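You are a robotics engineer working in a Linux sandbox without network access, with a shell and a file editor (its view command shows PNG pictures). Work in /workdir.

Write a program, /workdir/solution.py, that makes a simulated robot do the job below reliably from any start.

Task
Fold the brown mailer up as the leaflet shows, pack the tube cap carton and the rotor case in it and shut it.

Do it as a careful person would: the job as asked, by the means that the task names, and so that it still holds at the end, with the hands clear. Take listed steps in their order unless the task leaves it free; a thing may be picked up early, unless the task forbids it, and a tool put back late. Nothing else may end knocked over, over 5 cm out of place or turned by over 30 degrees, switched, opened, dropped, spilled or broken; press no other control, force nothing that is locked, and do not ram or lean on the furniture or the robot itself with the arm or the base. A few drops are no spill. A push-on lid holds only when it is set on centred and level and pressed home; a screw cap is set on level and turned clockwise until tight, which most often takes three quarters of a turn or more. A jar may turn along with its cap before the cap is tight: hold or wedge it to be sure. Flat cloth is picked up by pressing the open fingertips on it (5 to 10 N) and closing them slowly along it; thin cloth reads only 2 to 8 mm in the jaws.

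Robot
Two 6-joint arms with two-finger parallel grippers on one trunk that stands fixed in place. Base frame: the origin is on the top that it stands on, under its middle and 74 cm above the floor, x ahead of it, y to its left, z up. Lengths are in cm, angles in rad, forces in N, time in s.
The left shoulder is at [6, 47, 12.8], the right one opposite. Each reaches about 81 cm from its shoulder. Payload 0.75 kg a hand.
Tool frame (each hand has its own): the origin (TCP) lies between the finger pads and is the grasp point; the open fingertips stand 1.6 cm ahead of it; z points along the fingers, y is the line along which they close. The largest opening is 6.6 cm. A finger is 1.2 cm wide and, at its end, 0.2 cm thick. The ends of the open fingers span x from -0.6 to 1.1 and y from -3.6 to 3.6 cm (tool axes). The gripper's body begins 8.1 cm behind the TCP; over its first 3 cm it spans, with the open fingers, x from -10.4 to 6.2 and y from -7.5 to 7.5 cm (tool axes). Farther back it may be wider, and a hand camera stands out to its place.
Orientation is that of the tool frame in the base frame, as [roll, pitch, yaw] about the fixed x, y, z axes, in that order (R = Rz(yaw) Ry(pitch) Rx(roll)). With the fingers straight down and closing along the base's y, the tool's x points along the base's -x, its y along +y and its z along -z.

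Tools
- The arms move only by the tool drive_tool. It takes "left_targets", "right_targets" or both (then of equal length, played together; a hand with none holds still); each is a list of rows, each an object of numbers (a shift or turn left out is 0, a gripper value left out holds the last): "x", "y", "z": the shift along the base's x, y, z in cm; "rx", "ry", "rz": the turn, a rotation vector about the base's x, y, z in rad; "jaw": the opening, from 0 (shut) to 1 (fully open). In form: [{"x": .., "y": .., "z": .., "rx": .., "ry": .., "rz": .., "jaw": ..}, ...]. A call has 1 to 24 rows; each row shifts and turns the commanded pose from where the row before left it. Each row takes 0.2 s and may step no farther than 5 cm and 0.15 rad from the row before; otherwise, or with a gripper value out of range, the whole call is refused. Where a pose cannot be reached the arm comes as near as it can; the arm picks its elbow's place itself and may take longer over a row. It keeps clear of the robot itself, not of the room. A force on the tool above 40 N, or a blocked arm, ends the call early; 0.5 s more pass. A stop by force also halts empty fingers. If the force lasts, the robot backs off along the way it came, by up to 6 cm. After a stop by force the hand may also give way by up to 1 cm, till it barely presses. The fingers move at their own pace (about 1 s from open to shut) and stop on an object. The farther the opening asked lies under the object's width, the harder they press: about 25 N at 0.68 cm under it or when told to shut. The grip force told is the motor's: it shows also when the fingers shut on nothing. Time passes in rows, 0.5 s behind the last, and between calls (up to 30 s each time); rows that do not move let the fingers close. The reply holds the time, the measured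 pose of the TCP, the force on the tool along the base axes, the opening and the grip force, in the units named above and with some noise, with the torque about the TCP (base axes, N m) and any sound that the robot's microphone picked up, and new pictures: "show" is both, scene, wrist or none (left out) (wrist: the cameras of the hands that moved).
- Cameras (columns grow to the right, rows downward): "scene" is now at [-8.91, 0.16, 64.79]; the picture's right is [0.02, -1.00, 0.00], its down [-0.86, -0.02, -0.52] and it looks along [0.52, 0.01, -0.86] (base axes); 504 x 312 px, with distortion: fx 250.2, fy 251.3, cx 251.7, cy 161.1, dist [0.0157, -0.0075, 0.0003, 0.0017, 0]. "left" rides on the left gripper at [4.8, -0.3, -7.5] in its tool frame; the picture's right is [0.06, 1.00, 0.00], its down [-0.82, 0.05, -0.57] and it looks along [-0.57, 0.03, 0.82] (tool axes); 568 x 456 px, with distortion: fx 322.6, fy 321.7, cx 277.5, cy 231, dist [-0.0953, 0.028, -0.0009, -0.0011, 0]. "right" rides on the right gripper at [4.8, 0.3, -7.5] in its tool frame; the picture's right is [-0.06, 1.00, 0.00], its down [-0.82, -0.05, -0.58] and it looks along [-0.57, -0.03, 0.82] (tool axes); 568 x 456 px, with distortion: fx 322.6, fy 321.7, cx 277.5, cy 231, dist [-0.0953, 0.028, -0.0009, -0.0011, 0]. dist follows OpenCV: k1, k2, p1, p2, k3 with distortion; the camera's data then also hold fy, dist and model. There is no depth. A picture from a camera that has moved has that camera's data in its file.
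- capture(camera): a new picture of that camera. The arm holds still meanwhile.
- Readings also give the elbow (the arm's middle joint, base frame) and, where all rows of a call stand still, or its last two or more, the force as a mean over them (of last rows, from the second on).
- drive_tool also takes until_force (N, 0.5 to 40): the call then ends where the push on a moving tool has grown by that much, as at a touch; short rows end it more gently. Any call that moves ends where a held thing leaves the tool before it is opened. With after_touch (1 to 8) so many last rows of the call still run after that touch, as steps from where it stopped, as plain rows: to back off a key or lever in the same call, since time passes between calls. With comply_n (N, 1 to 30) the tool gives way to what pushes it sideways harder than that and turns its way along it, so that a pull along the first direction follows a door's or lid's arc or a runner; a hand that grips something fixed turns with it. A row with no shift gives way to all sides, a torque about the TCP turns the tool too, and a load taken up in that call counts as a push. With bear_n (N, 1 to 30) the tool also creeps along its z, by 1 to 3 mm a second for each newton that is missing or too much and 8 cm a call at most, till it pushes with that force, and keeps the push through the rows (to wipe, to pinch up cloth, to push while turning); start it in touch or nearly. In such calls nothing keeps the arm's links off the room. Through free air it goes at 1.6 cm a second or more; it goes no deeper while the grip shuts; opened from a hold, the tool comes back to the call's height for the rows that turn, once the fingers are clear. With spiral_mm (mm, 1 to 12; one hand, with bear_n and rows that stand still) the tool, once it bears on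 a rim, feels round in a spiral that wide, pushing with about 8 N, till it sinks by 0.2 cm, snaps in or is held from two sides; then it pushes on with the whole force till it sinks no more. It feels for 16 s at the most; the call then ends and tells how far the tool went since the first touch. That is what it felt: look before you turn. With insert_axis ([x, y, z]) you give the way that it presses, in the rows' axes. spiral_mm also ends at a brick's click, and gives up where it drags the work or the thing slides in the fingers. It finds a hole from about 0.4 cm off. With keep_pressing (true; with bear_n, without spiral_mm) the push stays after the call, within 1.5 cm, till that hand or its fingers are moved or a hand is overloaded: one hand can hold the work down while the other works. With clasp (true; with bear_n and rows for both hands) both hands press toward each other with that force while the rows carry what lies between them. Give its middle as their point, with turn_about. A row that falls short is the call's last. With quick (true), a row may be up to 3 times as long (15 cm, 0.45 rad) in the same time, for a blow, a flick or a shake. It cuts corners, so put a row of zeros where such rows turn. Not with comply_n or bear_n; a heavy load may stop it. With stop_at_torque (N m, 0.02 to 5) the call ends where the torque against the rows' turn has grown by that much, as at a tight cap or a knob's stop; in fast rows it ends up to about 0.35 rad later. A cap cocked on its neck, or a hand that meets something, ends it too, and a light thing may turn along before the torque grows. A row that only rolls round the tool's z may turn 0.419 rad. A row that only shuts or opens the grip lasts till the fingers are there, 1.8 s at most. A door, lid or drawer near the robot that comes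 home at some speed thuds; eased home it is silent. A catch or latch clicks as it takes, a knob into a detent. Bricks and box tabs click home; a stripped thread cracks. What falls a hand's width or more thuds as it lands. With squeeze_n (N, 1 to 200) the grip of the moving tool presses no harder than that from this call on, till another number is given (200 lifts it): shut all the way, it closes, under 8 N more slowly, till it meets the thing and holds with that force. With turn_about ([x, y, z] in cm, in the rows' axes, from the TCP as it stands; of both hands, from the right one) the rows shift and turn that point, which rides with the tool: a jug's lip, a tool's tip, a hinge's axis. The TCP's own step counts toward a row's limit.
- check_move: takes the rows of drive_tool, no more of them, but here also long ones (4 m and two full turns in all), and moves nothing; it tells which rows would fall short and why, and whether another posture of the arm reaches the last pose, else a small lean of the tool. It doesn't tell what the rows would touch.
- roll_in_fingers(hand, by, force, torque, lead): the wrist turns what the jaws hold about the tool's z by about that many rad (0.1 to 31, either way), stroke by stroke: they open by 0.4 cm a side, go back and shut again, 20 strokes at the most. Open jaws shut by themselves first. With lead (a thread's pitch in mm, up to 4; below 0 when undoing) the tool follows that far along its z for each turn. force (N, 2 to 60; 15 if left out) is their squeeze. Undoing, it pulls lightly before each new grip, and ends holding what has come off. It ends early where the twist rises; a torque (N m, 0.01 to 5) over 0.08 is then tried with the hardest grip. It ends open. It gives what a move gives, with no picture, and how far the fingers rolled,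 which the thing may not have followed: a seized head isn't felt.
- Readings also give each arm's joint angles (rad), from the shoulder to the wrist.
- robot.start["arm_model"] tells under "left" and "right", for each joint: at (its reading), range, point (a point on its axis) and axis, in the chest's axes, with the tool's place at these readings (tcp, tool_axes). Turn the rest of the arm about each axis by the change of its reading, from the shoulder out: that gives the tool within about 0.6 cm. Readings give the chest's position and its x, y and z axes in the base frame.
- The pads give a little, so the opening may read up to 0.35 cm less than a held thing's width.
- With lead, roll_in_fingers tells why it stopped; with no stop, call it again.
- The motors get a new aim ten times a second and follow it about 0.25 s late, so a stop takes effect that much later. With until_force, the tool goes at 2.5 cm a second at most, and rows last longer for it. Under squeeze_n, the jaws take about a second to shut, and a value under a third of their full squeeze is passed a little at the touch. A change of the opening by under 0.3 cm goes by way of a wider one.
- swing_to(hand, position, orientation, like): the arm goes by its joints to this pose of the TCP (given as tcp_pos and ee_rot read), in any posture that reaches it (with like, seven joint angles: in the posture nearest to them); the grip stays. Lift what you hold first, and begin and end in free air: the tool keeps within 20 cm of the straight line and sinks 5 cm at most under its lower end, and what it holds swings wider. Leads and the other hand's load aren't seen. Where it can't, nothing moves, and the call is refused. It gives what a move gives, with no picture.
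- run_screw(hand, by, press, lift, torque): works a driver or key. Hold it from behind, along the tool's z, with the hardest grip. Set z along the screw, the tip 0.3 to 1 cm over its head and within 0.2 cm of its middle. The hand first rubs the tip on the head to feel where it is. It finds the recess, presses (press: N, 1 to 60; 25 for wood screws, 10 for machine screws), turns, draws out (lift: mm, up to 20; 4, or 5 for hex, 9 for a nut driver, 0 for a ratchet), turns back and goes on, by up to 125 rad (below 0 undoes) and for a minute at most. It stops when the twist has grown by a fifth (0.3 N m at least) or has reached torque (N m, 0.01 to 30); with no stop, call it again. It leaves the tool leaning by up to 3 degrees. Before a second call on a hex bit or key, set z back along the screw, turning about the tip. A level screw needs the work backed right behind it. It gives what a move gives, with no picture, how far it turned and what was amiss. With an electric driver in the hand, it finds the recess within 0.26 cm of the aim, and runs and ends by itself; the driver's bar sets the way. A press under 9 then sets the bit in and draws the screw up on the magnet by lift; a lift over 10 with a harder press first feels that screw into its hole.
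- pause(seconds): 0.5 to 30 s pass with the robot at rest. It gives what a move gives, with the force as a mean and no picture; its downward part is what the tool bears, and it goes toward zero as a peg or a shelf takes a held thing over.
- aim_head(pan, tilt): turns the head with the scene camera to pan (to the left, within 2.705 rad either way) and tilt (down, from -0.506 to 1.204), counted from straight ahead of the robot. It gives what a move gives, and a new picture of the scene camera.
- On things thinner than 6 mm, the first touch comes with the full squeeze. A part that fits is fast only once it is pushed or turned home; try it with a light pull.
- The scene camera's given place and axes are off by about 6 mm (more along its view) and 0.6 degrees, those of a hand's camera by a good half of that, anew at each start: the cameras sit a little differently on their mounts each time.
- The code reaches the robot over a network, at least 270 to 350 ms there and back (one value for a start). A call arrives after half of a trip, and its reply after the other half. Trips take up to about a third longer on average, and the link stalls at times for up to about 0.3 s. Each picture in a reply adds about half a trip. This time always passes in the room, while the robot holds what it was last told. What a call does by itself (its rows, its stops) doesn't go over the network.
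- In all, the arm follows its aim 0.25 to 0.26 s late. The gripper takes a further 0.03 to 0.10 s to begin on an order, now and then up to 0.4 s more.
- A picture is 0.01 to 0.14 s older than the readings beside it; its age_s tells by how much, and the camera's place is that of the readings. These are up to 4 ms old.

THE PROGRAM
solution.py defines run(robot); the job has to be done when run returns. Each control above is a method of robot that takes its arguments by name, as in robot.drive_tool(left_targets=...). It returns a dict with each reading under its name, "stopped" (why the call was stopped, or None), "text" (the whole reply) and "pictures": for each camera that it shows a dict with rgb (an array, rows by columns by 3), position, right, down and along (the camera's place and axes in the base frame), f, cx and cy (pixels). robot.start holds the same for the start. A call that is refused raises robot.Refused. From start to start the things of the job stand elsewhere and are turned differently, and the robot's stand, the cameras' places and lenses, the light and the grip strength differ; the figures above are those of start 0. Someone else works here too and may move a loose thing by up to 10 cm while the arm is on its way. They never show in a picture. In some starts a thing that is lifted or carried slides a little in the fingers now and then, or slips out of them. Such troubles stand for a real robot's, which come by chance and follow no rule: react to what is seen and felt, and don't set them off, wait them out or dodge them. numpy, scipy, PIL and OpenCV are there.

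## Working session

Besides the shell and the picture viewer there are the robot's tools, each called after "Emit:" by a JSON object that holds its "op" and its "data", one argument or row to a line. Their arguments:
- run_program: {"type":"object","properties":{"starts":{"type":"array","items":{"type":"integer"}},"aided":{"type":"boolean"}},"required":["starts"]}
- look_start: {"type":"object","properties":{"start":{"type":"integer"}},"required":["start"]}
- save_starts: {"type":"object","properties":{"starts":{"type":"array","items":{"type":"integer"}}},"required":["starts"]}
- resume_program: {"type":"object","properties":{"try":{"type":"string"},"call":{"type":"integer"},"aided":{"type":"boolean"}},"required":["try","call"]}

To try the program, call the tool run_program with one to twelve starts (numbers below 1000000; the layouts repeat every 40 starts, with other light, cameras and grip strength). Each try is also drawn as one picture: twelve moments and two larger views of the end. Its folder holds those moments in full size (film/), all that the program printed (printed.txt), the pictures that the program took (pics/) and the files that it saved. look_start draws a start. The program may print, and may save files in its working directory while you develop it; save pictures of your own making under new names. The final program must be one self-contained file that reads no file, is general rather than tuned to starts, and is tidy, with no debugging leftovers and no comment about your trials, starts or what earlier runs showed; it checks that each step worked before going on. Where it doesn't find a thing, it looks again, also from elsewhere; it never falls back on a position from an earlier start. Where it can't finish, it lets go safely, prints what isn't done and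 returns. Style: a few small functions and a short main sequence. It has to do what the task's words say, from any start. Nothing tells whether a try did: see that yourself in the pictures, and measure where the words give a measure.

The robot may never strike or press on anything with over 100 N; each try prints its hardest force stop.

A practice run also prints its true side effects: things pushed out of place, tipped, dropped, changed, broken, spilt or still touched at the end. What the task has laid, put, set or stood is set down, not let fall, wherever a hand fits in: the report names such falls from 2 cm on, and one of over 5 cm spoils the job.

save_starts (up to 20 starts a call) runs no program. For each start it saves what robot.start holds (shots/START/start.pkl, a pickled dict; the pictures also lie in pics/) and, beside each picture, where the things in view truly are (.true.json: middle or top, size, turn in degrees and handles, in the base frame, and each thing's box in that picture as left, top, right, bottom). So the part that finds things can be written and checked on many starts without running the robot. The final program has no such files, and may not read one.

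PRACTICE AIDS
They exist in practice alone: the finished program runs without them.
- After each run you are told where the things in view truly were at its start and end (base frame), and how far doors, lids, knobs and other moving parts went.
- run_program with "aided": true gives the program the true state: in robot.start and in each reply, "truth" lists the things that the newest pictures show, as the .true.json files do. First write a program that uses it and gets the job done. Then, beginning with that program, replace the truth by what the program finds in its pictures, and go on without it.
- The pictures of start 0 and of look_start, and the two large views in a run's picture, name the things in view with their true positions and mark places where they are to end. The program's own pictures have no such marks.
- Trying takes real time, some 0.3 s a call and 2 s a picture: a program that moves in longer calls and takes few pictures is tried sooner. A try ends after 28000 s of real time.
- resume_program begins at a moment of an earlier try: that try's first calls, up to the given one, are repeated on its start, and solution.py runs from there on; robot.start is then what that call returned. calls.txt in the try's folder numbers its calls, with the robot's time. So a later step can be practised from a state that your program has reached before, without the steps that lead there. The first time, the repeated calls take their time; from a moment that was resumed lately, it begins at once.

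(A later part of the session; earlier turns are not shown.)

```bash
cd /workdir; ls; wc tools/*
```

```text
pics
runs
shots
solution.py
start0
tools
v
   92   316  4308 tools/base0.py
  149   465  7808 tools/base1.py
  179   546  9233 tools/base2.py
  194   617 10651 tools/base3.py
  435  1475 26085 tools/base4.py
   32    86  1739 tools/calib.py
   57   212  3805 tools/dry.py
   52   108  3590 tools/flat.py
   35   101  2643 tools/geo.py
   19    44  1164 tools/handview.py
   36    82  1754 tools/ident.py
   24    57  1049 tools/ident2.py
   30    80  1575 tools/ident3.py
   33    96  1723 tools/kin.py
   22   117  1079 tools/l.sh
    4    44   282 tools/last.sh
   16    54   803 tools/mont.py
   39    86  2511 tools/outline.py
   23    86  1183 tools/plan.py
    9    41   586 tools/st.py
   14    67   722 tools/tab.py
   29    74  1433 tools/vis0.py
 1523  4854 85726 total
```

```bash
cd /workdir; cat tools/base4.py
```

```text
import numpy as np, pickle, time, re
from scipy.spatial.transform import Rotation as Rot
np.set_printoptions(precision=2,suppress=True,linewidth=200)
LOG=open('log.txt','w')
def log(*a): print(*a,file=LOG,flush=True)
U,V,Z=np.eye(3)
def unit(v):
    v=np.array(v,float); return v/np.linalg.norm(v)
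def frame(z,y=None,x=None):
    z=unit(z)
    x=unit(np.cross(y,z)) if y is not None else unit(x-z*(x@z))
    return np.column_stack([x,np.cross(z,x),z])
DOWN=frame([0,0,-1],y=[0,1,0])
def rot(ax,deg): return Rot.from_rotvec(unit(ax)*np.radians(deg)).as_matrix()
def rv(R): return Rot.from_matrix(R).as_rotvec()
def lean(lu,lv,y): return frame([-np.tan(np.radians(lu)),-np.tan(np.radians(lv)),-1],y=y)
def cs(a): return np.cos(np.radians(a)),np.sin(np.radians(a))
def extra(r):
    return ' | '.join(l for l in r['text'].split('\n') if not re.match(r'(t:|left_|right_|chest|head pan|left joints|right joints|stops so far)',l))
def tr(r,n=0):
    T={t['name'].replace('brown mailer','').strip() or 'base':t for t in r['truth']}
    m=T.get('base')
    s=f"base {m['centre']} yaw {m['yaw']} tilt {m['tilt']} " if m else ''
    log(f'  TRUTH#{n}',s,' '.join(''.join(w[0] for w in k.split())+f"={t['now']:.0f}" for k,t in sorted(T.items()) if 'now' in t and abs(t['now'])>0.5))
    return T
def mailer(r):
    m=[t for t in r['truth'] if t['name']=='brown mailer'][0]
    R=rot([0,0,1],m['yaw']-90); c=np.array(m['centre'])*[1,1,0]
    return c,R
SIDE={'left':-1,'right':1}
LIMITS=np.array([[-3.05,3.05],[-1.81,1.22],[0.035,3.1],[-3.05,3.05],[-1.83,2.19],[-3.05,3.05]])
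TOOL=np.array([[0,0,1],[0,1,0],[-1,0,0.]])
HAND=19.97
def rx(a): c,s=np.cos(a),np.sin(a); return np.array([[1,0,0],[0,c,-s],[0,s,c]])
def ry(a): c,s=np.cos(a),np.sin(a); return np.array([[c,0,s],[0,1,0],[-s,0,c]])
def rz(a): c,s=np.cos(a),np.sin(a); return np.array([[c,-s,0],[s,c,0],[0,0,1]])
def chain(h,q):
    s=SIDE[h]; S=np.array([6,-47*s,12.8])
    A=rz(s*q[0]); B=A@ry(q[1]); E=S+B@[6,0,30]; C=B@ry(q[2]-np.pi/2); W=E+C@[30,0,0]
    D=C@rx(s*q[3]); F=D@ry(q[4]); G=F@rx(s*q[5]); P=W+F@[HAND,0,0]
    return P,G@TOOL,np.array([S,S,E,W,W,W]),np.array([[0,0,s],A[:,1],A[:,1],s*C[:,0],D[:,1],s*F[:,0]])
def fk(h,q): return chain(h,q)[:2]
def jac(h,q,p=None):
    P,R,pts,ax=chain(h,q)
    return np.vstack([np.cross(ax,(P if p is None else p)-pts).T,ax.T])
def iks(h,p,R):
    s=SIDE[h]; w=np.array(p)-HAND*R[:,2]-[6,-47*s,12.8]
    r=np.hypot(w[0],w[1]); d=np.linalg.norm(w); L=np.hypot(6,30)
    if d>L+30-0.3: return []
    el=np.arctan2(w[2],r); a=np.arccos((L*L+d*d-900)/(2*L*d)); b=np.arccos((900+d*d-L*L)/(60*d))
    q2=np.pi/2-el-a-np.arctan2(6,30); q3=np.pi/2-q2-(el-b); az=np.arctan2(w[1],w[0])
    M=(rz(az)@ry(q2+q3-np.pi/2)).T@R@TOOL.T
    out=[]
    for k in (1,-1):
        q5=k*np.arccos(np.clip(M[0,0],-1,1))
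        q=np.array([s*az,q2,q3,s*np.arctan2(k*M[1,0],-k*M[2,0]),q5,s*np.arctan2(k*M[0,1],k*M[0,2])])
        if np.all(q>=LIMITS[:,0]) and np.all(q<=LIMITS[:,1]): out.append(q)
    return out
def ik(h,p,R,near):
    c=iks(h,p,R)
    return min(c,key=lambda q:np.abs(q-near).sum()) if c else None
def joints(r,h): return np.delete(np.array(r[h+'_joint angles'],float),2)
KP=np.array([215,265,227,30,37,30.])
STICK=np.array([1.67,3.45,7.8,2.49,3.11,2.71])/1000
def gravity(h,q):
    P,R,pts,ax=chain(h,q);W=pts[3]
    def t(p): return -np.cross(ax,p-pts)[:,2]/100
    return 6.63*t(pts[2])*[1,1,0,0,0,0]+12*t(W)*[1,1,1,0,0,0]+t(W+91*R[:,2]-7.85*R[:,0])-t(W)
def lead(h,q,way):
    g=gravity(h,q)
    return (-g*[0,2.66,2.44,7.56,2.52,0]+way*abs(g)*[0,1.45,0,0,0,0])/1000+way*STICK
def jtip(h,q,tip):
    p,R=fk(h,q);return jac(h,q,p+R@tip)[:3]
DQ37={'left':np.radians([0.63,0.74,-0.48,-2.33,0.12,1.02]),'right':np.radians([0.85,0.48,-0.06,-2.71,-0.32,0.26])}
TIP=np.array([0,0,1.6])
class Bot:
    def __init__(s,robot,dq):
        s.r=robot; s.last=robot.start; s.n=0; s.dq=dq; s.c=np.zeros(3); s.M=np.eye(3)
        s.dirty=set();s.A={};s.cmd={};s.q={};s.way={h:np.zeros(6) for h in SIDE};s.F={h:np.zeros(3) for h in SIDE};s.tip={h:TIP for h in SIDE};s.w={h:6.6 for h in SIDE}
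    def read(s,h):
        return np.array(s.last[h+'_tcp_pos'],float),Rot.from_euler('xyz',s.last[h+'_ee_rot']).as_matrix()
    def qnow(s,h):
        q=joints(s.last,h);p,R=s.read(h)
        for i in range(2):
            P,Q=fk(h,q);J=jac(h,q)*np.array([1,1,1,20,20,20])[:,None]
            q=q+np.linalg.solve(J.T@J+np.eye(6),J.T@np.r_[p-P,20*rv(R@Q.T)])
        return q+s.dq[h]
    def at(s,h,q=None):
        p,R=fk(h,s.q[h] if q is None else q);return s.M.T@(p+R@s.tip[h]-s.c),s.M.T@R
    def now(s,h): return s.at(h,s.qnow(h))[0]
    def felt(s,h):
        q=s.qnow(h);J=jtip(h,q,s.tip[h]).T/100/(KP*STICK)[:,None]
        return s.M.T@np.linalg.lstsq(J,(s.q[h]-q)/STICK,rcond=None)[0]+s.F[h]
    def swing(s,h,p,R,near=np.array([1,0,1.5,0,1,0])):
        q=ik(h,p,R,near)
        P,Q=fk(h,q-s.dq[h])
        s.last=s.r.swing_to(hand=h,position=list(map(float,P)),orientation=list(map(float,Rot.from_matrix(Q).as_euler('xyz'))),like=list(map(float,np.insert(q,2,0))))
        s.cmd[h]=(P,Q);s.q[h]=q
    def solve(s,h,p,R,near):
        R=s.M@R;return ik(h,s.c+s.M@p-R@s.tip[h],R,near)
    def path(s,h,pts,R=None,F=None,step=1.):
        pts=np.array(pts,float).reshape(-1,3);q=s.q[h];p0,R0=s.at(h);F0=s.F[h];out=[]
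        Rs=np.broadcast_to(R0 if R is None else R,(len(pts),3,3));Fs=np.broadcast_to(np.zeros(3) if F is None else F,pts.shape)
        for p,R,F in zip(pts,Rs,Fs):
            w=rv(R@R0.T);n=1+int(max(np.linalg.norm(p-p0)/step,np.linalg.norm(w)/.1,np.linalg.norm(F-F0)/5))
            for k in np.arange(1,n+1)/n:
                q1=s.solve(h,p0+(p-p0)*k,Rot.from_rotvec(w*k).as_matrix()@R0,q)
                if q1 is None or abs(q1-q).max()>0.8: raise RuntimeError(f'unreachable {h} {p} {q} {q1}')
                q=q1;out.append((q,F0+(F-F0)*k))
            p0,R0,F0=p,R,F
        return out
    def mv(s,h,pts,R=None,F=None,step=1.,**kw): return s.play({h:s.path(h,pts,R,F,step)},**kw)
    def jv(s,h,p,R,tip=TIP,near=None,**kw):
        if h in s.dirty: s.dirty.remove(h);s.swing(h,*fk(h,s.qnow(h)),s.q[h])
        s.tip[h]=np.array(tip,float);q0=s.q[h];q=s.solve(h,np.array(p,float),R,q0 if near is None else near)
        if q is None: raise RuntimeError(f'unreachable {h} {p}')
        n=30;F=[fk(h,q0+(q-q0)*k/n) for k in range(n+1)]
        n=1+int(n*max(max(np.linalg.norm(b[0]-a[0])/3.2,np.linalg.norm(rv(b[1]@a[1].T))/.11) for a,b in zip(F,F[1:])))
        return s.play({h:[(q0+(q-q0)*k/n,np.zeros(3)) for k in range(1,n+1)]},**kw)
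    def play(s,paths,w=None,tail=1,show=None,again=2,**kw):
        n=max(len(v) for v in paths.values())+tail;rows={};states={};full={};ws={}
        for h,qs in paths.items():
            qs=full[h]=list(qs)+[qs[-1]]*(n-len(qs));q0=s.q[h];way=s.way[h];p0,R0=s.cmd[h];rows[h]=[];states[h]=[]
            for q,F in qs:
                way=np.clip(way+(q-q0)/0.002,-1,1);q0=q
                p,R=fk(h,q-s.dq[h]+lead(h,q,way)+jtip(h,q,s.tip[h]).T@s.M@F/100/KP);d=p-p0;t=rv(R@R0.T)
                k=min(1,4.95/(np.linalg.norm(d)+1e-9),0.149/(np.linalg.norm(t)+1e-9))
                p0,R0=p0+k*d,Rot.from_rotvec(k*t).as_matrix()@R0
                rows[h].append(dict(zip(('x','y','z','rx','ry','rz'),map(float,k*np.r_[d,t]))));states[h].append((q,F,way,(p0,R0)))
            if w is not None and h==next(iter(paths)):
                ws=np.interp(np.arange(n),np.linspace(0,max(n-tail-1,1),np.size(w)),np.ravel(w));s.w[h]=ws[-1]
                for r,x in zip(rows[h],ws): r['jaw']=float(np.clip(x/6.6,0,1))
        msg='';done=0
        for i in range(0,n,24):
            if show and i+24>=n: kw['show']=show
            s.last=s.r.drive_tool(**{h+'_targets':rows[h][i:i+24] for h in rows},**kw)
            msg+=extra(s.last)
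            if s.last['stopped'] or 'short' in msg:
                done=i+int(re.search(r'row (\d+)',msg)[1])
                for h in SIDE:
                    q=s.qnow(h);s.dirty.add(h);s.cmd[h]=fk(h,q-s.dq[h]+lead(h,q,np.zeros(6)))
                    if h in paths: s.q[h]=q;s.way[h]=np.zeros(6);s.F[h]=np.zeros(3)
                break
            for h in paths: s.q[h],s.F[h],s.way[h],s.cmd[h]=states[h][min(i+24,n)-1]
        for h in paths:
            p=s.at(h,paths[h][-1][0])[0]
            log(f"{s.last['t']:.0f} {h[0]} to",p,'err',s.now(h)-p,'push',s.felt(h).round(1),'F',round(np.linalg.norm(s.last[h+'_contact_force'])),'w',s.last[h+'_grip_width'],msg[:200])
        if s.last.get('pictures'): s.keep(s.last)
        s.save()
        if s.last['stopped'] and 'left the tool' in s.last['stopped'] and again:
            kw.pop('show',None);k=min(max(done-1,0),n-2);rest={h:P[k:] for h,P in full.items()}
            rest.update({h:[(s.q[h],s.F[h])] for h in SIDE if h not in paths})
            return s.play(rest,w=None if w is None else ws[k:],tail=1,show=show,again=again-1,**kw)
        if s.last['stopped'] or 'short' in msg: s.snap();raise SystemExit
        return s.last
    def jaw(s,h,w,n=5,**kw): return s.play({h:[(s.q[h],s.F[h])]},w=w,tail=n,**kw)
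    def save(s):
        pickle.dump((s.last['t'],{k:v for k,v in vars(s).items() if k not in ('r','last','T')}),open('state.pkl','ab'))
    def keep(s,r):
        s.n+=1
        pickle.dump((r,{h:s.qnow(h) for h in SIDE}),open(f'snap{s.n:02d}.pkl','wb'))
        if 'truth' in r: s.T=tr(r,s.n)
    def snap(s,cam='scene'):
        r=s.r.capture(camera=cam); s.keep(r)
        return r
    def up(s,h,dz=8,d=(0,0,0),**kw):
        p=s.at(h)[0];return s.mv(h,[p,p+[0,0,dz]+np.array(d)],step=2.5,**kw)
    def touch(s,h,p,F=4):
        s.mv(h,[np.array(p)+Z*1.2],step=2.5,tail=0);s.mv(h,p,F=-F*Z,step=.4)
        return s.now(h)
    def hold(s,h,p,R,w,F=18):
        tip=TIP+[min((-.6,.6),key=lambda x:R[2,0]*x),0,0]
        s.jv(h,np.array(p)+9*Z,R,tip,w=w);p=s.touch(h,p);s.mv(h,p,F=-F*Z)
def begin(robot,dq=DQ37):
    b=Bot(robot,dq)
    if 'STATE' in globals():
        import base64;vars(b).update(pickle.loads(base64.b64decode(STATE)));b.T={};return b
    r=robot.start if any(t['name']=='brown mailer' for t in robot.start.get('truth',[])) else robot.capture(camera='scene')
    b.swing('left',[25,30,20],DOWN);b.swing('right',[25,-30,20],DOWN)
    b.c,b.M=mailer(r)
    return b
def low(R,w):
    return min((np.array([x,y,1.6]) for x in (-.6,.6) for y in (-w/2,w/2)),key=lambda t:(R@t)[2]+1e-3*t[0])
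OTHER={'left':'right','right':'left'}
def push(b,h,pts,F,R=None,step=.5,press=25,**kw):
    P=b.path(h,pts,R,F,step);o=OTHER[h]
    return b.play({h:P,o:[(b.q[o],np.array([-f[0],-f[1],-press])) for q,f in P]},**kw)
def clamp(b,h,e,n,amax=60,N=12,P=22,flip=1,w=6.6,show=None,gap=.3):
    """e: edge point, n: outward normal. inner finger presses, outer finger lifts the edge"""
    ax=np.cross(n,Z);R0=frame(-Z,y=-n*flip);tip=np.array([0,flip*w/2,1.6])
    Rk=lambda a:rot(ax,a)@R0
    p=e-n*(w-gap)+.3*Z
    b.jv(h,p+5*Z,Rk(-4),tip,w=w)
    b.mv(h,p+Z,step=2,tail=0);b.mv(h,p,F=-6*Z,step=.4,show=show);p=b.now(h)
    b.mv(h,p,Rk(-3),F=-P*Z,tail=0)
    b.jaw(h,0,squeeze_n=N,show=show)
    p=p+n*.0;b.tip[h]=np.array([0,flip*b.last[h+'_grip_width']/2,1.6]);p=b.at(h)[0]*Z+b.now(h)*[1,1,0]
    a0=-3
    for a in range(10,amax+1,10):
        A=np.linspace(a0,a,4)[1:];a0=a
        b.mv(h,[p]*3,[Rk(k) for k in A],F=-P*Z,show=show)
        if b.last[h+'_grip_width']<4: break
    b.mv(h,[p,p-1.5*b.at(h)[1][:,2]+Z],w=[5.6,5.8,6.6],squeeze_n=200,show=show)

def turn(b,h,c,ax,deg,F=None,n=None,**kw):
    p,R=b.at(h);n=n or 1+int(abs(deg)/6);Q=[rot(ax,deg*k/n) for k in range(1,n+1)]
    return b.mv(h,[c+q@(p-c) for q in Q],[q@R for q in Q],F=F,step=2,**kw)
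# articulated mailer + hand model (box coords)
def _poly(*p): return np.array(p,float)
def _panels():
    P={'base':(None,None,None,_poly((5.16,8.33),(-5.16,8.33),(-5.16,-8.33),(5.16,-8.33))),
       'front':('base',(5.16,0),(1,0),_poly((5.16,8),(11,8),(11,1.05),(10.1,.5),(10.1,-.5),(11,-1.05),(11,-8),(5.16,-8))),
       'back':('base',(-5.16,0),(-1,0),_poly((-5.16,8),(-11.02,8),(-11.02,-8),(-5.16,-8))),
       'lid':('back',(-11.02,0),(-1,0),_poly((-11.02,7.35),(-20.98,7.35),(-20.98,-7.35),(-11.02,-7.35))),
       'flap':('lid',(-20.98,0),(-1,0),_poly((-20.98,6.9),(-24.6,6.85),(-25.8,6.2),(-26.3,5),(-26.3,-5),(-25.8,-6.2),(-24.6,-6.85),(-20.98,-6.9)))}
    for n,s in (('L',1),('R',-1)):
        ear=_poly((5.35,8),(10.8,8),(10.65,10.2),(9.2,12.7),(5.7,12.7),(5.35,12.35))
        P['fear'+n]=('front',(0,8*s),(0,s),ear*[1,s]);P['bear'+n]=('back',(0,8*s),(0,s),ear*[-1,s])
        P['outer'+n]=('base',(0,8.33*s),(0,s),_poly((5.2,8.33),(5.2,14.23),(-5.2,14.23),(-5.2,8.33))*[1,s])
        P['top'+n]=('outer'+n,(0,14.23*s),(0,s),_poly((4.85,14.23),(4.85,14.92),(-4.85,14.92),(-4.85,14.23))*[1,s])
        P['inner'+n]=('top'+n,(0,14.92*s),(0,s),_poly((4.85,14.92),(4.55,20.5),(-4.55,20.5),(-4.85,14.92))*[1,s])
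        P['wing'+n]=('lid',(0,7.2*s),(0,s),_poly((-11.3,7.2),(-11.9,9),(-12.9,10.3),(-14.2,11.3),(-15.7,12.1),(-18.6,12.1),(-20.4,7.2))*[1,s])
    return P
PANELS=_panels()
def place(name,A):
    """rotation and shift that carry the flat panel (mid-plane z=.15) to its place at the fold angles A"""
    parent,o,n,_=PANELS[name]
    if parent is None: return np.eye(3),np.zeros(3)
    R,t=place(parent,A);Q=rot([n[1],-n[0],0],A.get(name,0));o=np.array([*o,.15])
    return R@Q,t+R@(o-Q@o)
def on(name,A,u,v,z=0):
    R,t=place(name,A);return R@[u,v,.15+z]+t
def hand_points(w):
    g=lambda x,y,z,n:np.stack(np.meshgrid(*[np.linspace(a,b,k) for (a,b),k in zip((x,y,z),n)]),-1).reshape(-1,3)
    f=np.array([(x*(.6+.29*d),s*(w/2+y*(.2+.36*d)),1.6-d) for d in np.arange(0,7.7,.5) for x in (-1,0,1) for y in (0,1) for s in (-1,1)])
    body=np.vstack([g((-3,3),(-7.5,7.5),(-11.1,-8.1),(5,11,3)),g((3,6.2),(-2.2,2.2),(-10.5,-7.5),(3,4,3)),g((-12,-3),(-2.5,2.5),(-15,-10),(7,4,4)),g((-3,3),(-3,3),(-22,-11),(3,3,6))])
    return f,body
def panel_dist(name,A,X):
    R,t=place(name,A);L=(X-t)@R;poly=PANELS[name][3];a=poly;d=np.roll(poly,-1,0)-a
    r=L[:,None,:2]-a;k=np.clip((r*d).sum(-1)/(d*d).sum(-1),0,1);e=np.linalg.norm(r-k[...,None]*d,axis=-1).min(1)
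    ins=(((a[:,1]>L[:,1,None])!=(a[:,1]+d[:,1]>L[:,1,None]))&(r[...,0]<d[:,0]*r[...,1]/(d[:,1]+1e-12))).sum(1)%2==1
    return np.hypot(np.where(ins,0,e),L[:,2]-.15)-.15
NAMES={'front wall':'front','back wall':'back','lid':'lid','tuck flap':'flap'}
for _k,_s in (('right','L'),('left','R')):
    NAMES.update({f'{_k} front ear':'fear'+_s,f'{_k} back ear':'bear'+_s,f'{_k} outer wall':'outer'+_s,f'{_k} wall top':'top'+_s,f'{_k} inner wall':'inner'+_s,f'{_k} lid wing':'wing'+_s})
def tr(r,n=0):
    T={t['name'].replace('brown mailer','').strip() or 'base':t for t in r['truth']}
    m=T.get('base');s=f"{m['centre']} y{m['yaw']:.0f} t{m['tilt']} " if m else ''
    log(f'   #{n}',s,' '.join(f"{NAMES.get(k,k)}={t['now']:.0f}" for k,t in sorted(T.items()) if 'now' in t and abs(t['now'])>1.5))
    return T
def sync(b,cam=None):
    """take the mailer's pose and fold angles from the truth of the newest picture"""
    if cam: b.snap(cam)
    if DRY: return
    if 'base' in b.T: b.c,b.M=mailer({'truth':[b.T['base']]})
    b.A.update({NAMES[k]:t['now'] for k,t in b.T.items() if k in NAMES})
import sys
DRY='dry' in sys.argv[0] if sys.argv else False
class Hinge:
    def __init__(s,C,n,up=Z): s.C=np.array(C,float);s.n=np.array(n,float);s.up=np.array(up,float);s.ax=np.cross(s.n,s.up)
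    def along(s,a): return s.n*cs(a)[0]+s.up*cs(a)[1]
    def normal(s,a): return s.along(a+90)
    def pt(s,a,r,off=0): return s.C+r*s.along(a)+off*s.normal(a)
    def hand(s,a,flip=1,side=0): return frame(-s.along(a)-np.tan(np.radians(side))*s.ax,y=flip*s.normal(a))
def grab(b,h,H,a0,L,ah=50,flip=1,side=0,depth=2.3,show=None):
    """take a panel that stands at a0 between the jaws, which come in at ah"""
    r=L-depth;psi=ah-a0;gap=lambda p:depth*cs(p)[1]
    mid=lambda a:H.pt(a,r)-H.normal(ah)*gap(ah-a)/2
    R=H.hand(ah,flip,side);w=gap(psi)+1.6
    b.jv(h,mid(a0)-5*R[:,2],R,w=w);b.mv(h,mid(a0),show=show)
    b.jaw(h,gap(psi)+.3,n=1)
    A=np.linspace(a0,ah,6)[1:]
    b.mv(h,[mid(a) for a in A],w=[gap(psi)+.3,0],F=-2*Z,tail=3,show=show,squeeze_n=200)
def leave(b,h,w=3,d=6,**kw):
    b.jaw(h,w,n=2);p,R=b.at(h);b.mv(h,p-d*R[:,2],step=2,**kw)
def clamp(b,h,e,n,amax=40,N=18,P=20,flip=1,w=6.6,show=None,gap=.3,side=0):
    """e: edge point, n: outward normal. inner finger presses, outer finger lifts the edge"""
    ax=np.cross(n,Z);R0=frame(-Z-ax*np.tan(np.radians(side)),y=-n*flip);tip=np.array([0,flip*w/2,1.6])
    Rk=lambda a:rot(ax,a)@R0
    p=e-n*(w-gap)+.3*Z
    b.jv(h,p+5*Z,Rk(-4),tip,w=w)
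    b.mv(h,p+Z,step=2,tail=0);b.mv(h,p,F=-6*Z,step=.4);p=b.now(h)
    b.mv(h,p,Rk(-3),F=-P*Z,tail=0)
    b.jaw(h,0,squeeze_n=N)
    w1=b.last[h+'_grip_width'];b.tip[h]=np.array([0,flip*w1/2,1.6]);p=b.at(h)[0]*Z+b.now(h)*[1,1,0]
    A=np.linspace(0,amax,14)
    b.mv(h,[p]*len(A),[Rk(k) for k in A],F=-P*Z,show=show)
    w1=min(6.6,b.last[h+'_grip_width']+.5)
    b.mv(h,[p+.3*Z,p-1.5*b.at(h)[1][:,2]+2*Z,p+7*Z],w=w1,step=2,squeeze_n=200,show=show)
def carry(b,h,name,As,F=None,**kw):
    """move the hand, which holds the panel, through these fold angles"""
    p,R=b.at(h);Q,t=place(name,b.A);p,R=Q.T@(p-t),Q.T@R;P=[];Rs=[]
    for A in As:
        b.A.update(A);Q,t=place(name,b.A);P.append(Q@p+t);Rs.append(Q@R)
    return b.mv(h,P,Rs,F=F,step=2,**kw)
def ramp(n,**ends): return [{k:np.interp(i,np.linspace(0,n,len(v)),v) for k,v in ends.items()} for i in range(1,n+1)]
def press(b,h,p,lu,lv,y,F=12,w=6.6):
    z=unit([-np.tan(np.radians(lu)),-np.tan(np.radians(lv)),-1]);yy=np.cross(Z,z)
    b.hold(h,[*p,.3],frame(z,y=yy*np.sign(yy@y) if np.linalg.norm(yy)>.01 else y),w,F)
def go(b,h,p,R,wrist):
    b.tip[h]=TIP;b.dirty.discard(h);P=b.c+b.M@(np.array(p)-R@TIP);q=max(iks(h,P,b.M@R),key=lambda q:q[4]*wrist);log('* go',q);b.swing(h,P,b.M@R,q);b.way[h]=np.zeros(6)
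def grab(b,h,H,a0,L,ah=50,flip=1,side=0,depth=2.3,show=None,clear=.45):
    """take a panel that stands at a0 between the jaws, which come in at ah"""
    E=H.pt(a0,L,-.15)-clear*H.normal(ah)
    d=min(depth,(E[2]-.15-.2*cs(ah)[0]-.6*abs(cs(side)[1])*cs(ah)[1])/cs(ah)[1]);psi=ah-a0
    gap=d*np.tan(np.radians(psi))+.3;w=gap+2*clear+.3;depth=d/cs(psi)[0]
    R=H.hand(ah,flip,side);p=E-d*H.along(ah)+w/2*H.normal(ah)
    b.jv(h,p-4*R[:,2],R,w=w);b.mv(h,p,show=show)
    mid=lambda a:H.pt(a,L-depth)-H.normal(ah)*depth*cs(ah-a)[1]/2
    b.mv(h,mid(a0),w=gap,tail=2)
    b.mv(h,[mid(a) for a in np.linspace(a0,ah,6)[1:]],w=[gap,0],F=-2*Z,tail=3,show=show,squeeze_n=200)
    log('* depth',depth)
    return L-depth
def shift(b,d,hands,**kw):
    """move these hands, and the blank with them, by d (base frame)"""
    d=np.array(d,float);e=b.M.T@d;n=1+int(np.linalg.norm(d)/.8);P={}
    for h in hands:
        p,R=b.at(h);F=b.F[h]+.35*max(0,-b.F[h][2])*unit(e);q=b.q[h];P[h]=[]
        for k in range(1,n+1): q=b.solve(h,p+e*k/n,R,q);P[h].append((q,F if k<n else b.F[h]))
    b.play(P,**kw);b.c=b.c+d
def pinch_pose(name,A,u,v,z,flip):
    """hand on the panel's point (u,v) of the flat blank, fingers along z in the flat blank's plane"""
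    Q,t=place(name,A);return Q@[u,v,.15]+t,Q@frame(z,y=flip*Z)
def ear(b,h,name,ln,flip,peak=148,show='wrist'):
    s=1 if name[-1]=='L' else -1;sg=1 if name[0]=='f' else -1
    p,R=pinch_pose(name,{**b.A,name:0},sg*8.2,10.8*s,[-sg*cs(ln)[0],-s*cs(ln)[1],0],flip)
    b.jv(h,p-5*R[:,2]+3*Z+s*3*V,R,w=3.2);b.mv(h,[p-4*R[:,2],p],step=1.5);b.jaw(h,0,show=show);b.A[name]=0
    carry(b,h,name,ramp(20,**{name:(0,peak)}),show=show)
    carry(b,h,name,ramp(10,**{name:(peak,.58*(peak-14))}))
    leave(b,h,w=2.5,d=5,show=show);b.up(h,6,d=[0,6*s,0])
def side_up(b,h,s,show='wrist'):
    k='L' if s>0 else 'R';H=Hinge([0,14.92*s,.15],s*V)
    a0=b.A['inner'+k];b.A.update({'inner'+k:50,'top'+k:0,'outer'+k:0})
    grab(b,h,Hinge([2,14.92*s,.15],s*V),a0,5.58,50,flip=-s,side=15*s,show=show)
    O=Hinge([0,8.33*s,.15],s*V)
    for e in ({'outer':(0,45),'inner':(50,30),'top':(0,0)},{'outer':(45,91),'inner':(30,25),'top':(0,5)}):
        As=ramp(8,**{n+k:v for n,v in e.items()});carry(b,h,'inner'+k,As,F=[2*O.normal(A['outer'+k]) for A in As],show=show)
    carry(b,h,'inner'+k,ramp(8,**{'outer'+k:(91,46),'inner'+k:(25,20),'top'+k:(5,0)}))
    leave(b,h,w=3,d=4,show=show)
def roll_over(b,h,s,show='wrist',r=3.8):
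    k='L' if s>0 else 'R'
    def pose(o,be,ln,w):
        A={'outer'+k:o,'top'+k:be/2,'inner'+k:be/2};R=lean(0,ln*s,V)
        p=on('inner'+k,A,0,s*(14.92+r),-.15);b.A.update(A)
        return p+R[:,1]*s*(w/2+(.2 if o+be<160 else 0)),R
    p,R=pose(46,20,25,6.6);b.jv(h,p+s*3*V+2*Z,R,w=6.6);b.mv(h,p+s*1.2*V)
    for seg in (((46,20,25,6.6),(90,35,20,6.6)),((90,35,20,6.6),(91,90,20,6.6)),((91,90,20,6.6),(91,120,20,4.6)),((91,120,20,4.6),(91,150,0,3)),((91,150,0,3),(90,180,0,1))):
        S=np.linspace(*seg,7)[1:];P=[pose(*x) for x in S]
        b.mv(h,[x[0] for x in P],[x[1] for x in P],w=[seg[0][3],seg[1][3]],step=2,show=show)
    b.jaw(h,0,show=show);log('*',extra(b.last)[:200])
    b.jaw(h,3,show=show);b.up(h,8,show=show)
def roll_over(b,h,s,show='wrist'):
    k='L' if s>0 else 'R'
    def pose(o,t,i,r,ln,w):
        A={'outer'+k:o,'top'+k:t,'inner'+k:i};R=lean(0,ln*s,V)
        p=on('inner'+k,A,0,s*(14.92+r),-.15);b.A.update(A)
        return p+R[:,1]*s*(w/2+(.2 if o+t+i<160 else 0)),R
    W=[(46,0,20,4.2,25,6.6),(90,6,30,4.2,20,6.6),(91,18,66,4.2,20,6.6),(91,18,104,4.3,20,4.8),(90,18,126,4.7,15,3.4),(90,37,123,5.2,10,2.4)]
    p,R=pose(*W[0]);b.jv(h,p+s*3*V+2*Z,R,w=6.6);b.mv(h,p+s*1.2*V)
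    for seg in zip(W,W[1:]):
        S=np.linspace(*seg,7)[1:];P=[pose(*x) for x in S]
        b.mv(h,[x[0] for x in P],[x[1] for x in P],w=[seg[0][5],seg[1][5]],step=2,show=show if seg[1][2]>100 else None,F=-4*Z*(seg[1][2]>100))
def side_up(b,h,s,show='wrist',u=1.5,over=.55,top=85):
    k='L' if s>0 else 'R';O=Hinge([0,8.33*s,.15],s*V)
    def fold(n,F,**e):
        As=ramp(n,**{a+k:v for a,v in e.items()});carry(b,h,'inner'+k,As,F=[F*O.normal(A['outer'+k]) for A in As],show=show)
    a0=b.A['inner'+k];b.A.update({'inner'+k:46,'top'+k:0,'outer'+k:0})
    r=grab(b,h,Hinge([u,14.92*s,.15],s*V),a0,5.58,46,flip=-s,side=10*s)
    fold(12,2,outer=(0,45,90),inner=(46,20,5))
    b.jaw(h,1.0,n=2);b.A['inner'+k]=0
    p=on('top'+k,b.A,u,s*(14.92-over));R=O.hand(90,-s,10*s)
    b.mv(h,p-s*.3*V,R,F=-s*2*V,step=.7);b.mv(h,p,w=0,tail=3,show=show)
    fold(6,-2,outer=(90,65),top=(0,top/2));fold(6,-4,outer=(65,40),top=(top/2,top))
    fold(6,0,outer=(40,45),top=(top,.58*(top-14)))
    leave(b,h,w=3,d=8,show=show)
def roll_over(b,h,s,W,show='wrist'):
    k='L' if s>0 else 'R'
    def pose(o,t,i,r,ln,w):
        A={'outer'+k:o,'top'+k:t,'inner'+k:i};R=lean(0,ln*s,V)
        p=on('inner'+k,A,0,s*(14.92+r),-.15);b.A.update(A)
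        return p+R[:,1]*s*(w/2+(.2 if o+t+i<160 else 0)),R
    p,R=pose(*W[0]);b.jv(h,p+s*2*V+4*Z,R,w=W[0][5]);b.mv(h,p+s*1.2*V)
    for seg in zip(W,W[1:]):
        S=np.linspace(*seg,7)[1:];P=[pose(*x) for x in S]
        b.mv(h,[x[0] for x in P],[x[1] for x in P],w=[seg[0][5],seg[1][5]],step=2,show=show)
def roll_over(b,h,s,W,show='wrist',u=0):
    k='L' if s>0 else 'R'
    def pose(o,t,i,r,ln):
        A={'outer'+k:o,'top'+k:t,'inner'+k:i};R=lean(0,ln*s,V);y=R[:,1]*s
        p=on('inner'+k,A,u,s*(14.92+r),-.15);b.A.update(A);O=Hinge([0,8.33*s,.15],s*V)
        w=min(6.6,(O.pt(o,0,-.15)-p)@O.normal(o)/(y@O.normal(o))) if o>60 else 6.6
        return p+y*w/2,R,w
    p,R,w=pose(*W[0]);b.jv(h,p+s*2*V+4*Z,R,w=w);b.mv(h,p+s*1.2*V)
    for seg in zip(W,W[1:]):
        S=np.linspace(*seg,7)[1:];P=[pose(*x) for x in S]
        b.mv(h,[x[0] for x in P],[x[1] for x in P],w=[x[2] for x in P],step=2,show=show)
def roll_over(b,h,s,W,show='wrist',u=0):
    k='L' if s>0 else 'R'
    def pose(o,t,i,r,ln,g):
        A={'outer'+k:o,'top'+k:t,'inner'+k:i};R=lean(0,ln*s,V);y=R[:,1]*s
        p=on('inner'+k,A,u,s*(14.92+r),-.15);b.A.update(A);O=Hinge([0,8.33*s,.15],s*V)
        w=min(6.6,(O.pt(o,0,-.15)-p)@O.normal(o)/(y@O.normal(o))+g) if o>60 else 6.6
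        return p+y*w/2,R,w
    p,R,w=pose(*W[0]);b.jv(h,p+s*2*V+4*Z,R,w=w);b.mv(h,p+s*1.2*V)
    for seg in zip(W,W[1:]):
        S=np.linspace(*seg,7)[1:];P=[pose(*x) for x in S]
        b.mv(h,[x[0] for x in P],[x[1] for x in P],w=[x[2] for x in P],step=2,show=show)
def brace(b,h,s,d=4.0,ln=12,F=12,show=None,fr=92,bk=92):
    k='L' if s>0 else 'R';r=5.6-(d-2.2)*.624;R=lean(0,ln*s,s*U)
    def pose(A):
        f,g=on('fear'+k,A,5.16+r,s*(8+d)),on('bear'+k,A,-5.16-r,s*(8+d))
        return (f+g)/2,f[0]-g[0]-.2
    p,w=pose(b.A);b.jv(h,p+5*Z,R,w=w);b.mv(h,p+.8*Z,step=2,tail=0);b.mv(h,p,F=-4*Z,step=.3,show=show)
    As=ramp(8,front=(b.A["front"],fr),back=(b.A["back"],bk));P=[pose({**b.A,**A}) for A in As]
    b.mv(h,[x[0] for x in P],F=[-f*Z for f in np.linspace(5,F,8)],w=[w]+[x[1] for x in P],show=show);b.A.update(front=90,back=90)
def brace_pose(s,A,d=4.0):
    k='L' if s>0 else 'R';r=5.6-(d-2.2)*.624
    f,g=on('fear'+k,A,5.16+r,s*(8+d)),on('bear'+k,A,-5.16-r,s*(8+d))
    return (f+g)/2,f[0]-g[0]-.2
def brace(b,h,s,ln=15,show=None):
    p,w=brace_pose(s,b.A);b.jv(h,p+5*Z,lean(0,ln*s,s*U),w=w);b.mv(h,p+.8*Z,step=2,tail=0);b.mv(h,p,F=-4*Z,step=.3,show=show)
def upright(b,h,s,F=10,fr=92,bk=90,show=None):
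    As=ramp(8,front=(b.A['front'],fr),back=(b.A['back'],bk));P=[brace_pose(s,{**b.A,**A}) for A in As]
    b.mv(h,[x[0] for x in P],F=[-f*Z for f in np.linspace(5,F,8)],w=[b.w[h]]+[x[1] for x in P],show=show);b.A.update(front=90,back=90)
def roll_over(b,h,s,W,show='wrist',u=0,first=True):
    k='L' if s>0 else 'R'
    def pose(o,t,i,r,ln,g):
        A={'outer'+k:o,'top'+k:t,'inner'+k:i};R=lean(0,ln*s,V);y=R[:,1]*s
        p=on('inner'+k,A,u,s*(14.92+r),-.15);b.A.update(A);O=Hinge([0,8.33*s,.15],s*V)
        w=min(6.6,(O.pt(o,0,-.15)-p)@O.normal(o)/(y@O.normal(o))+g) if o>60 else 6.6
        return p+y*w/2,R,w
    if first: p,R,w=pose(*W[0]);b.jv(h,p+s*2*V+4*Z,R,w=w);b.mv(h,p+s*1.2*V)
    for seg in zip(W,W[1:]):
        S=np.linspace(*seg,7)[1:];P=[pose(*x) for x in S]
        b.mv(h,[x[0] for x in P],[x[1] for x in P],w=[x[2] for x in P],step=2,show=show)
```

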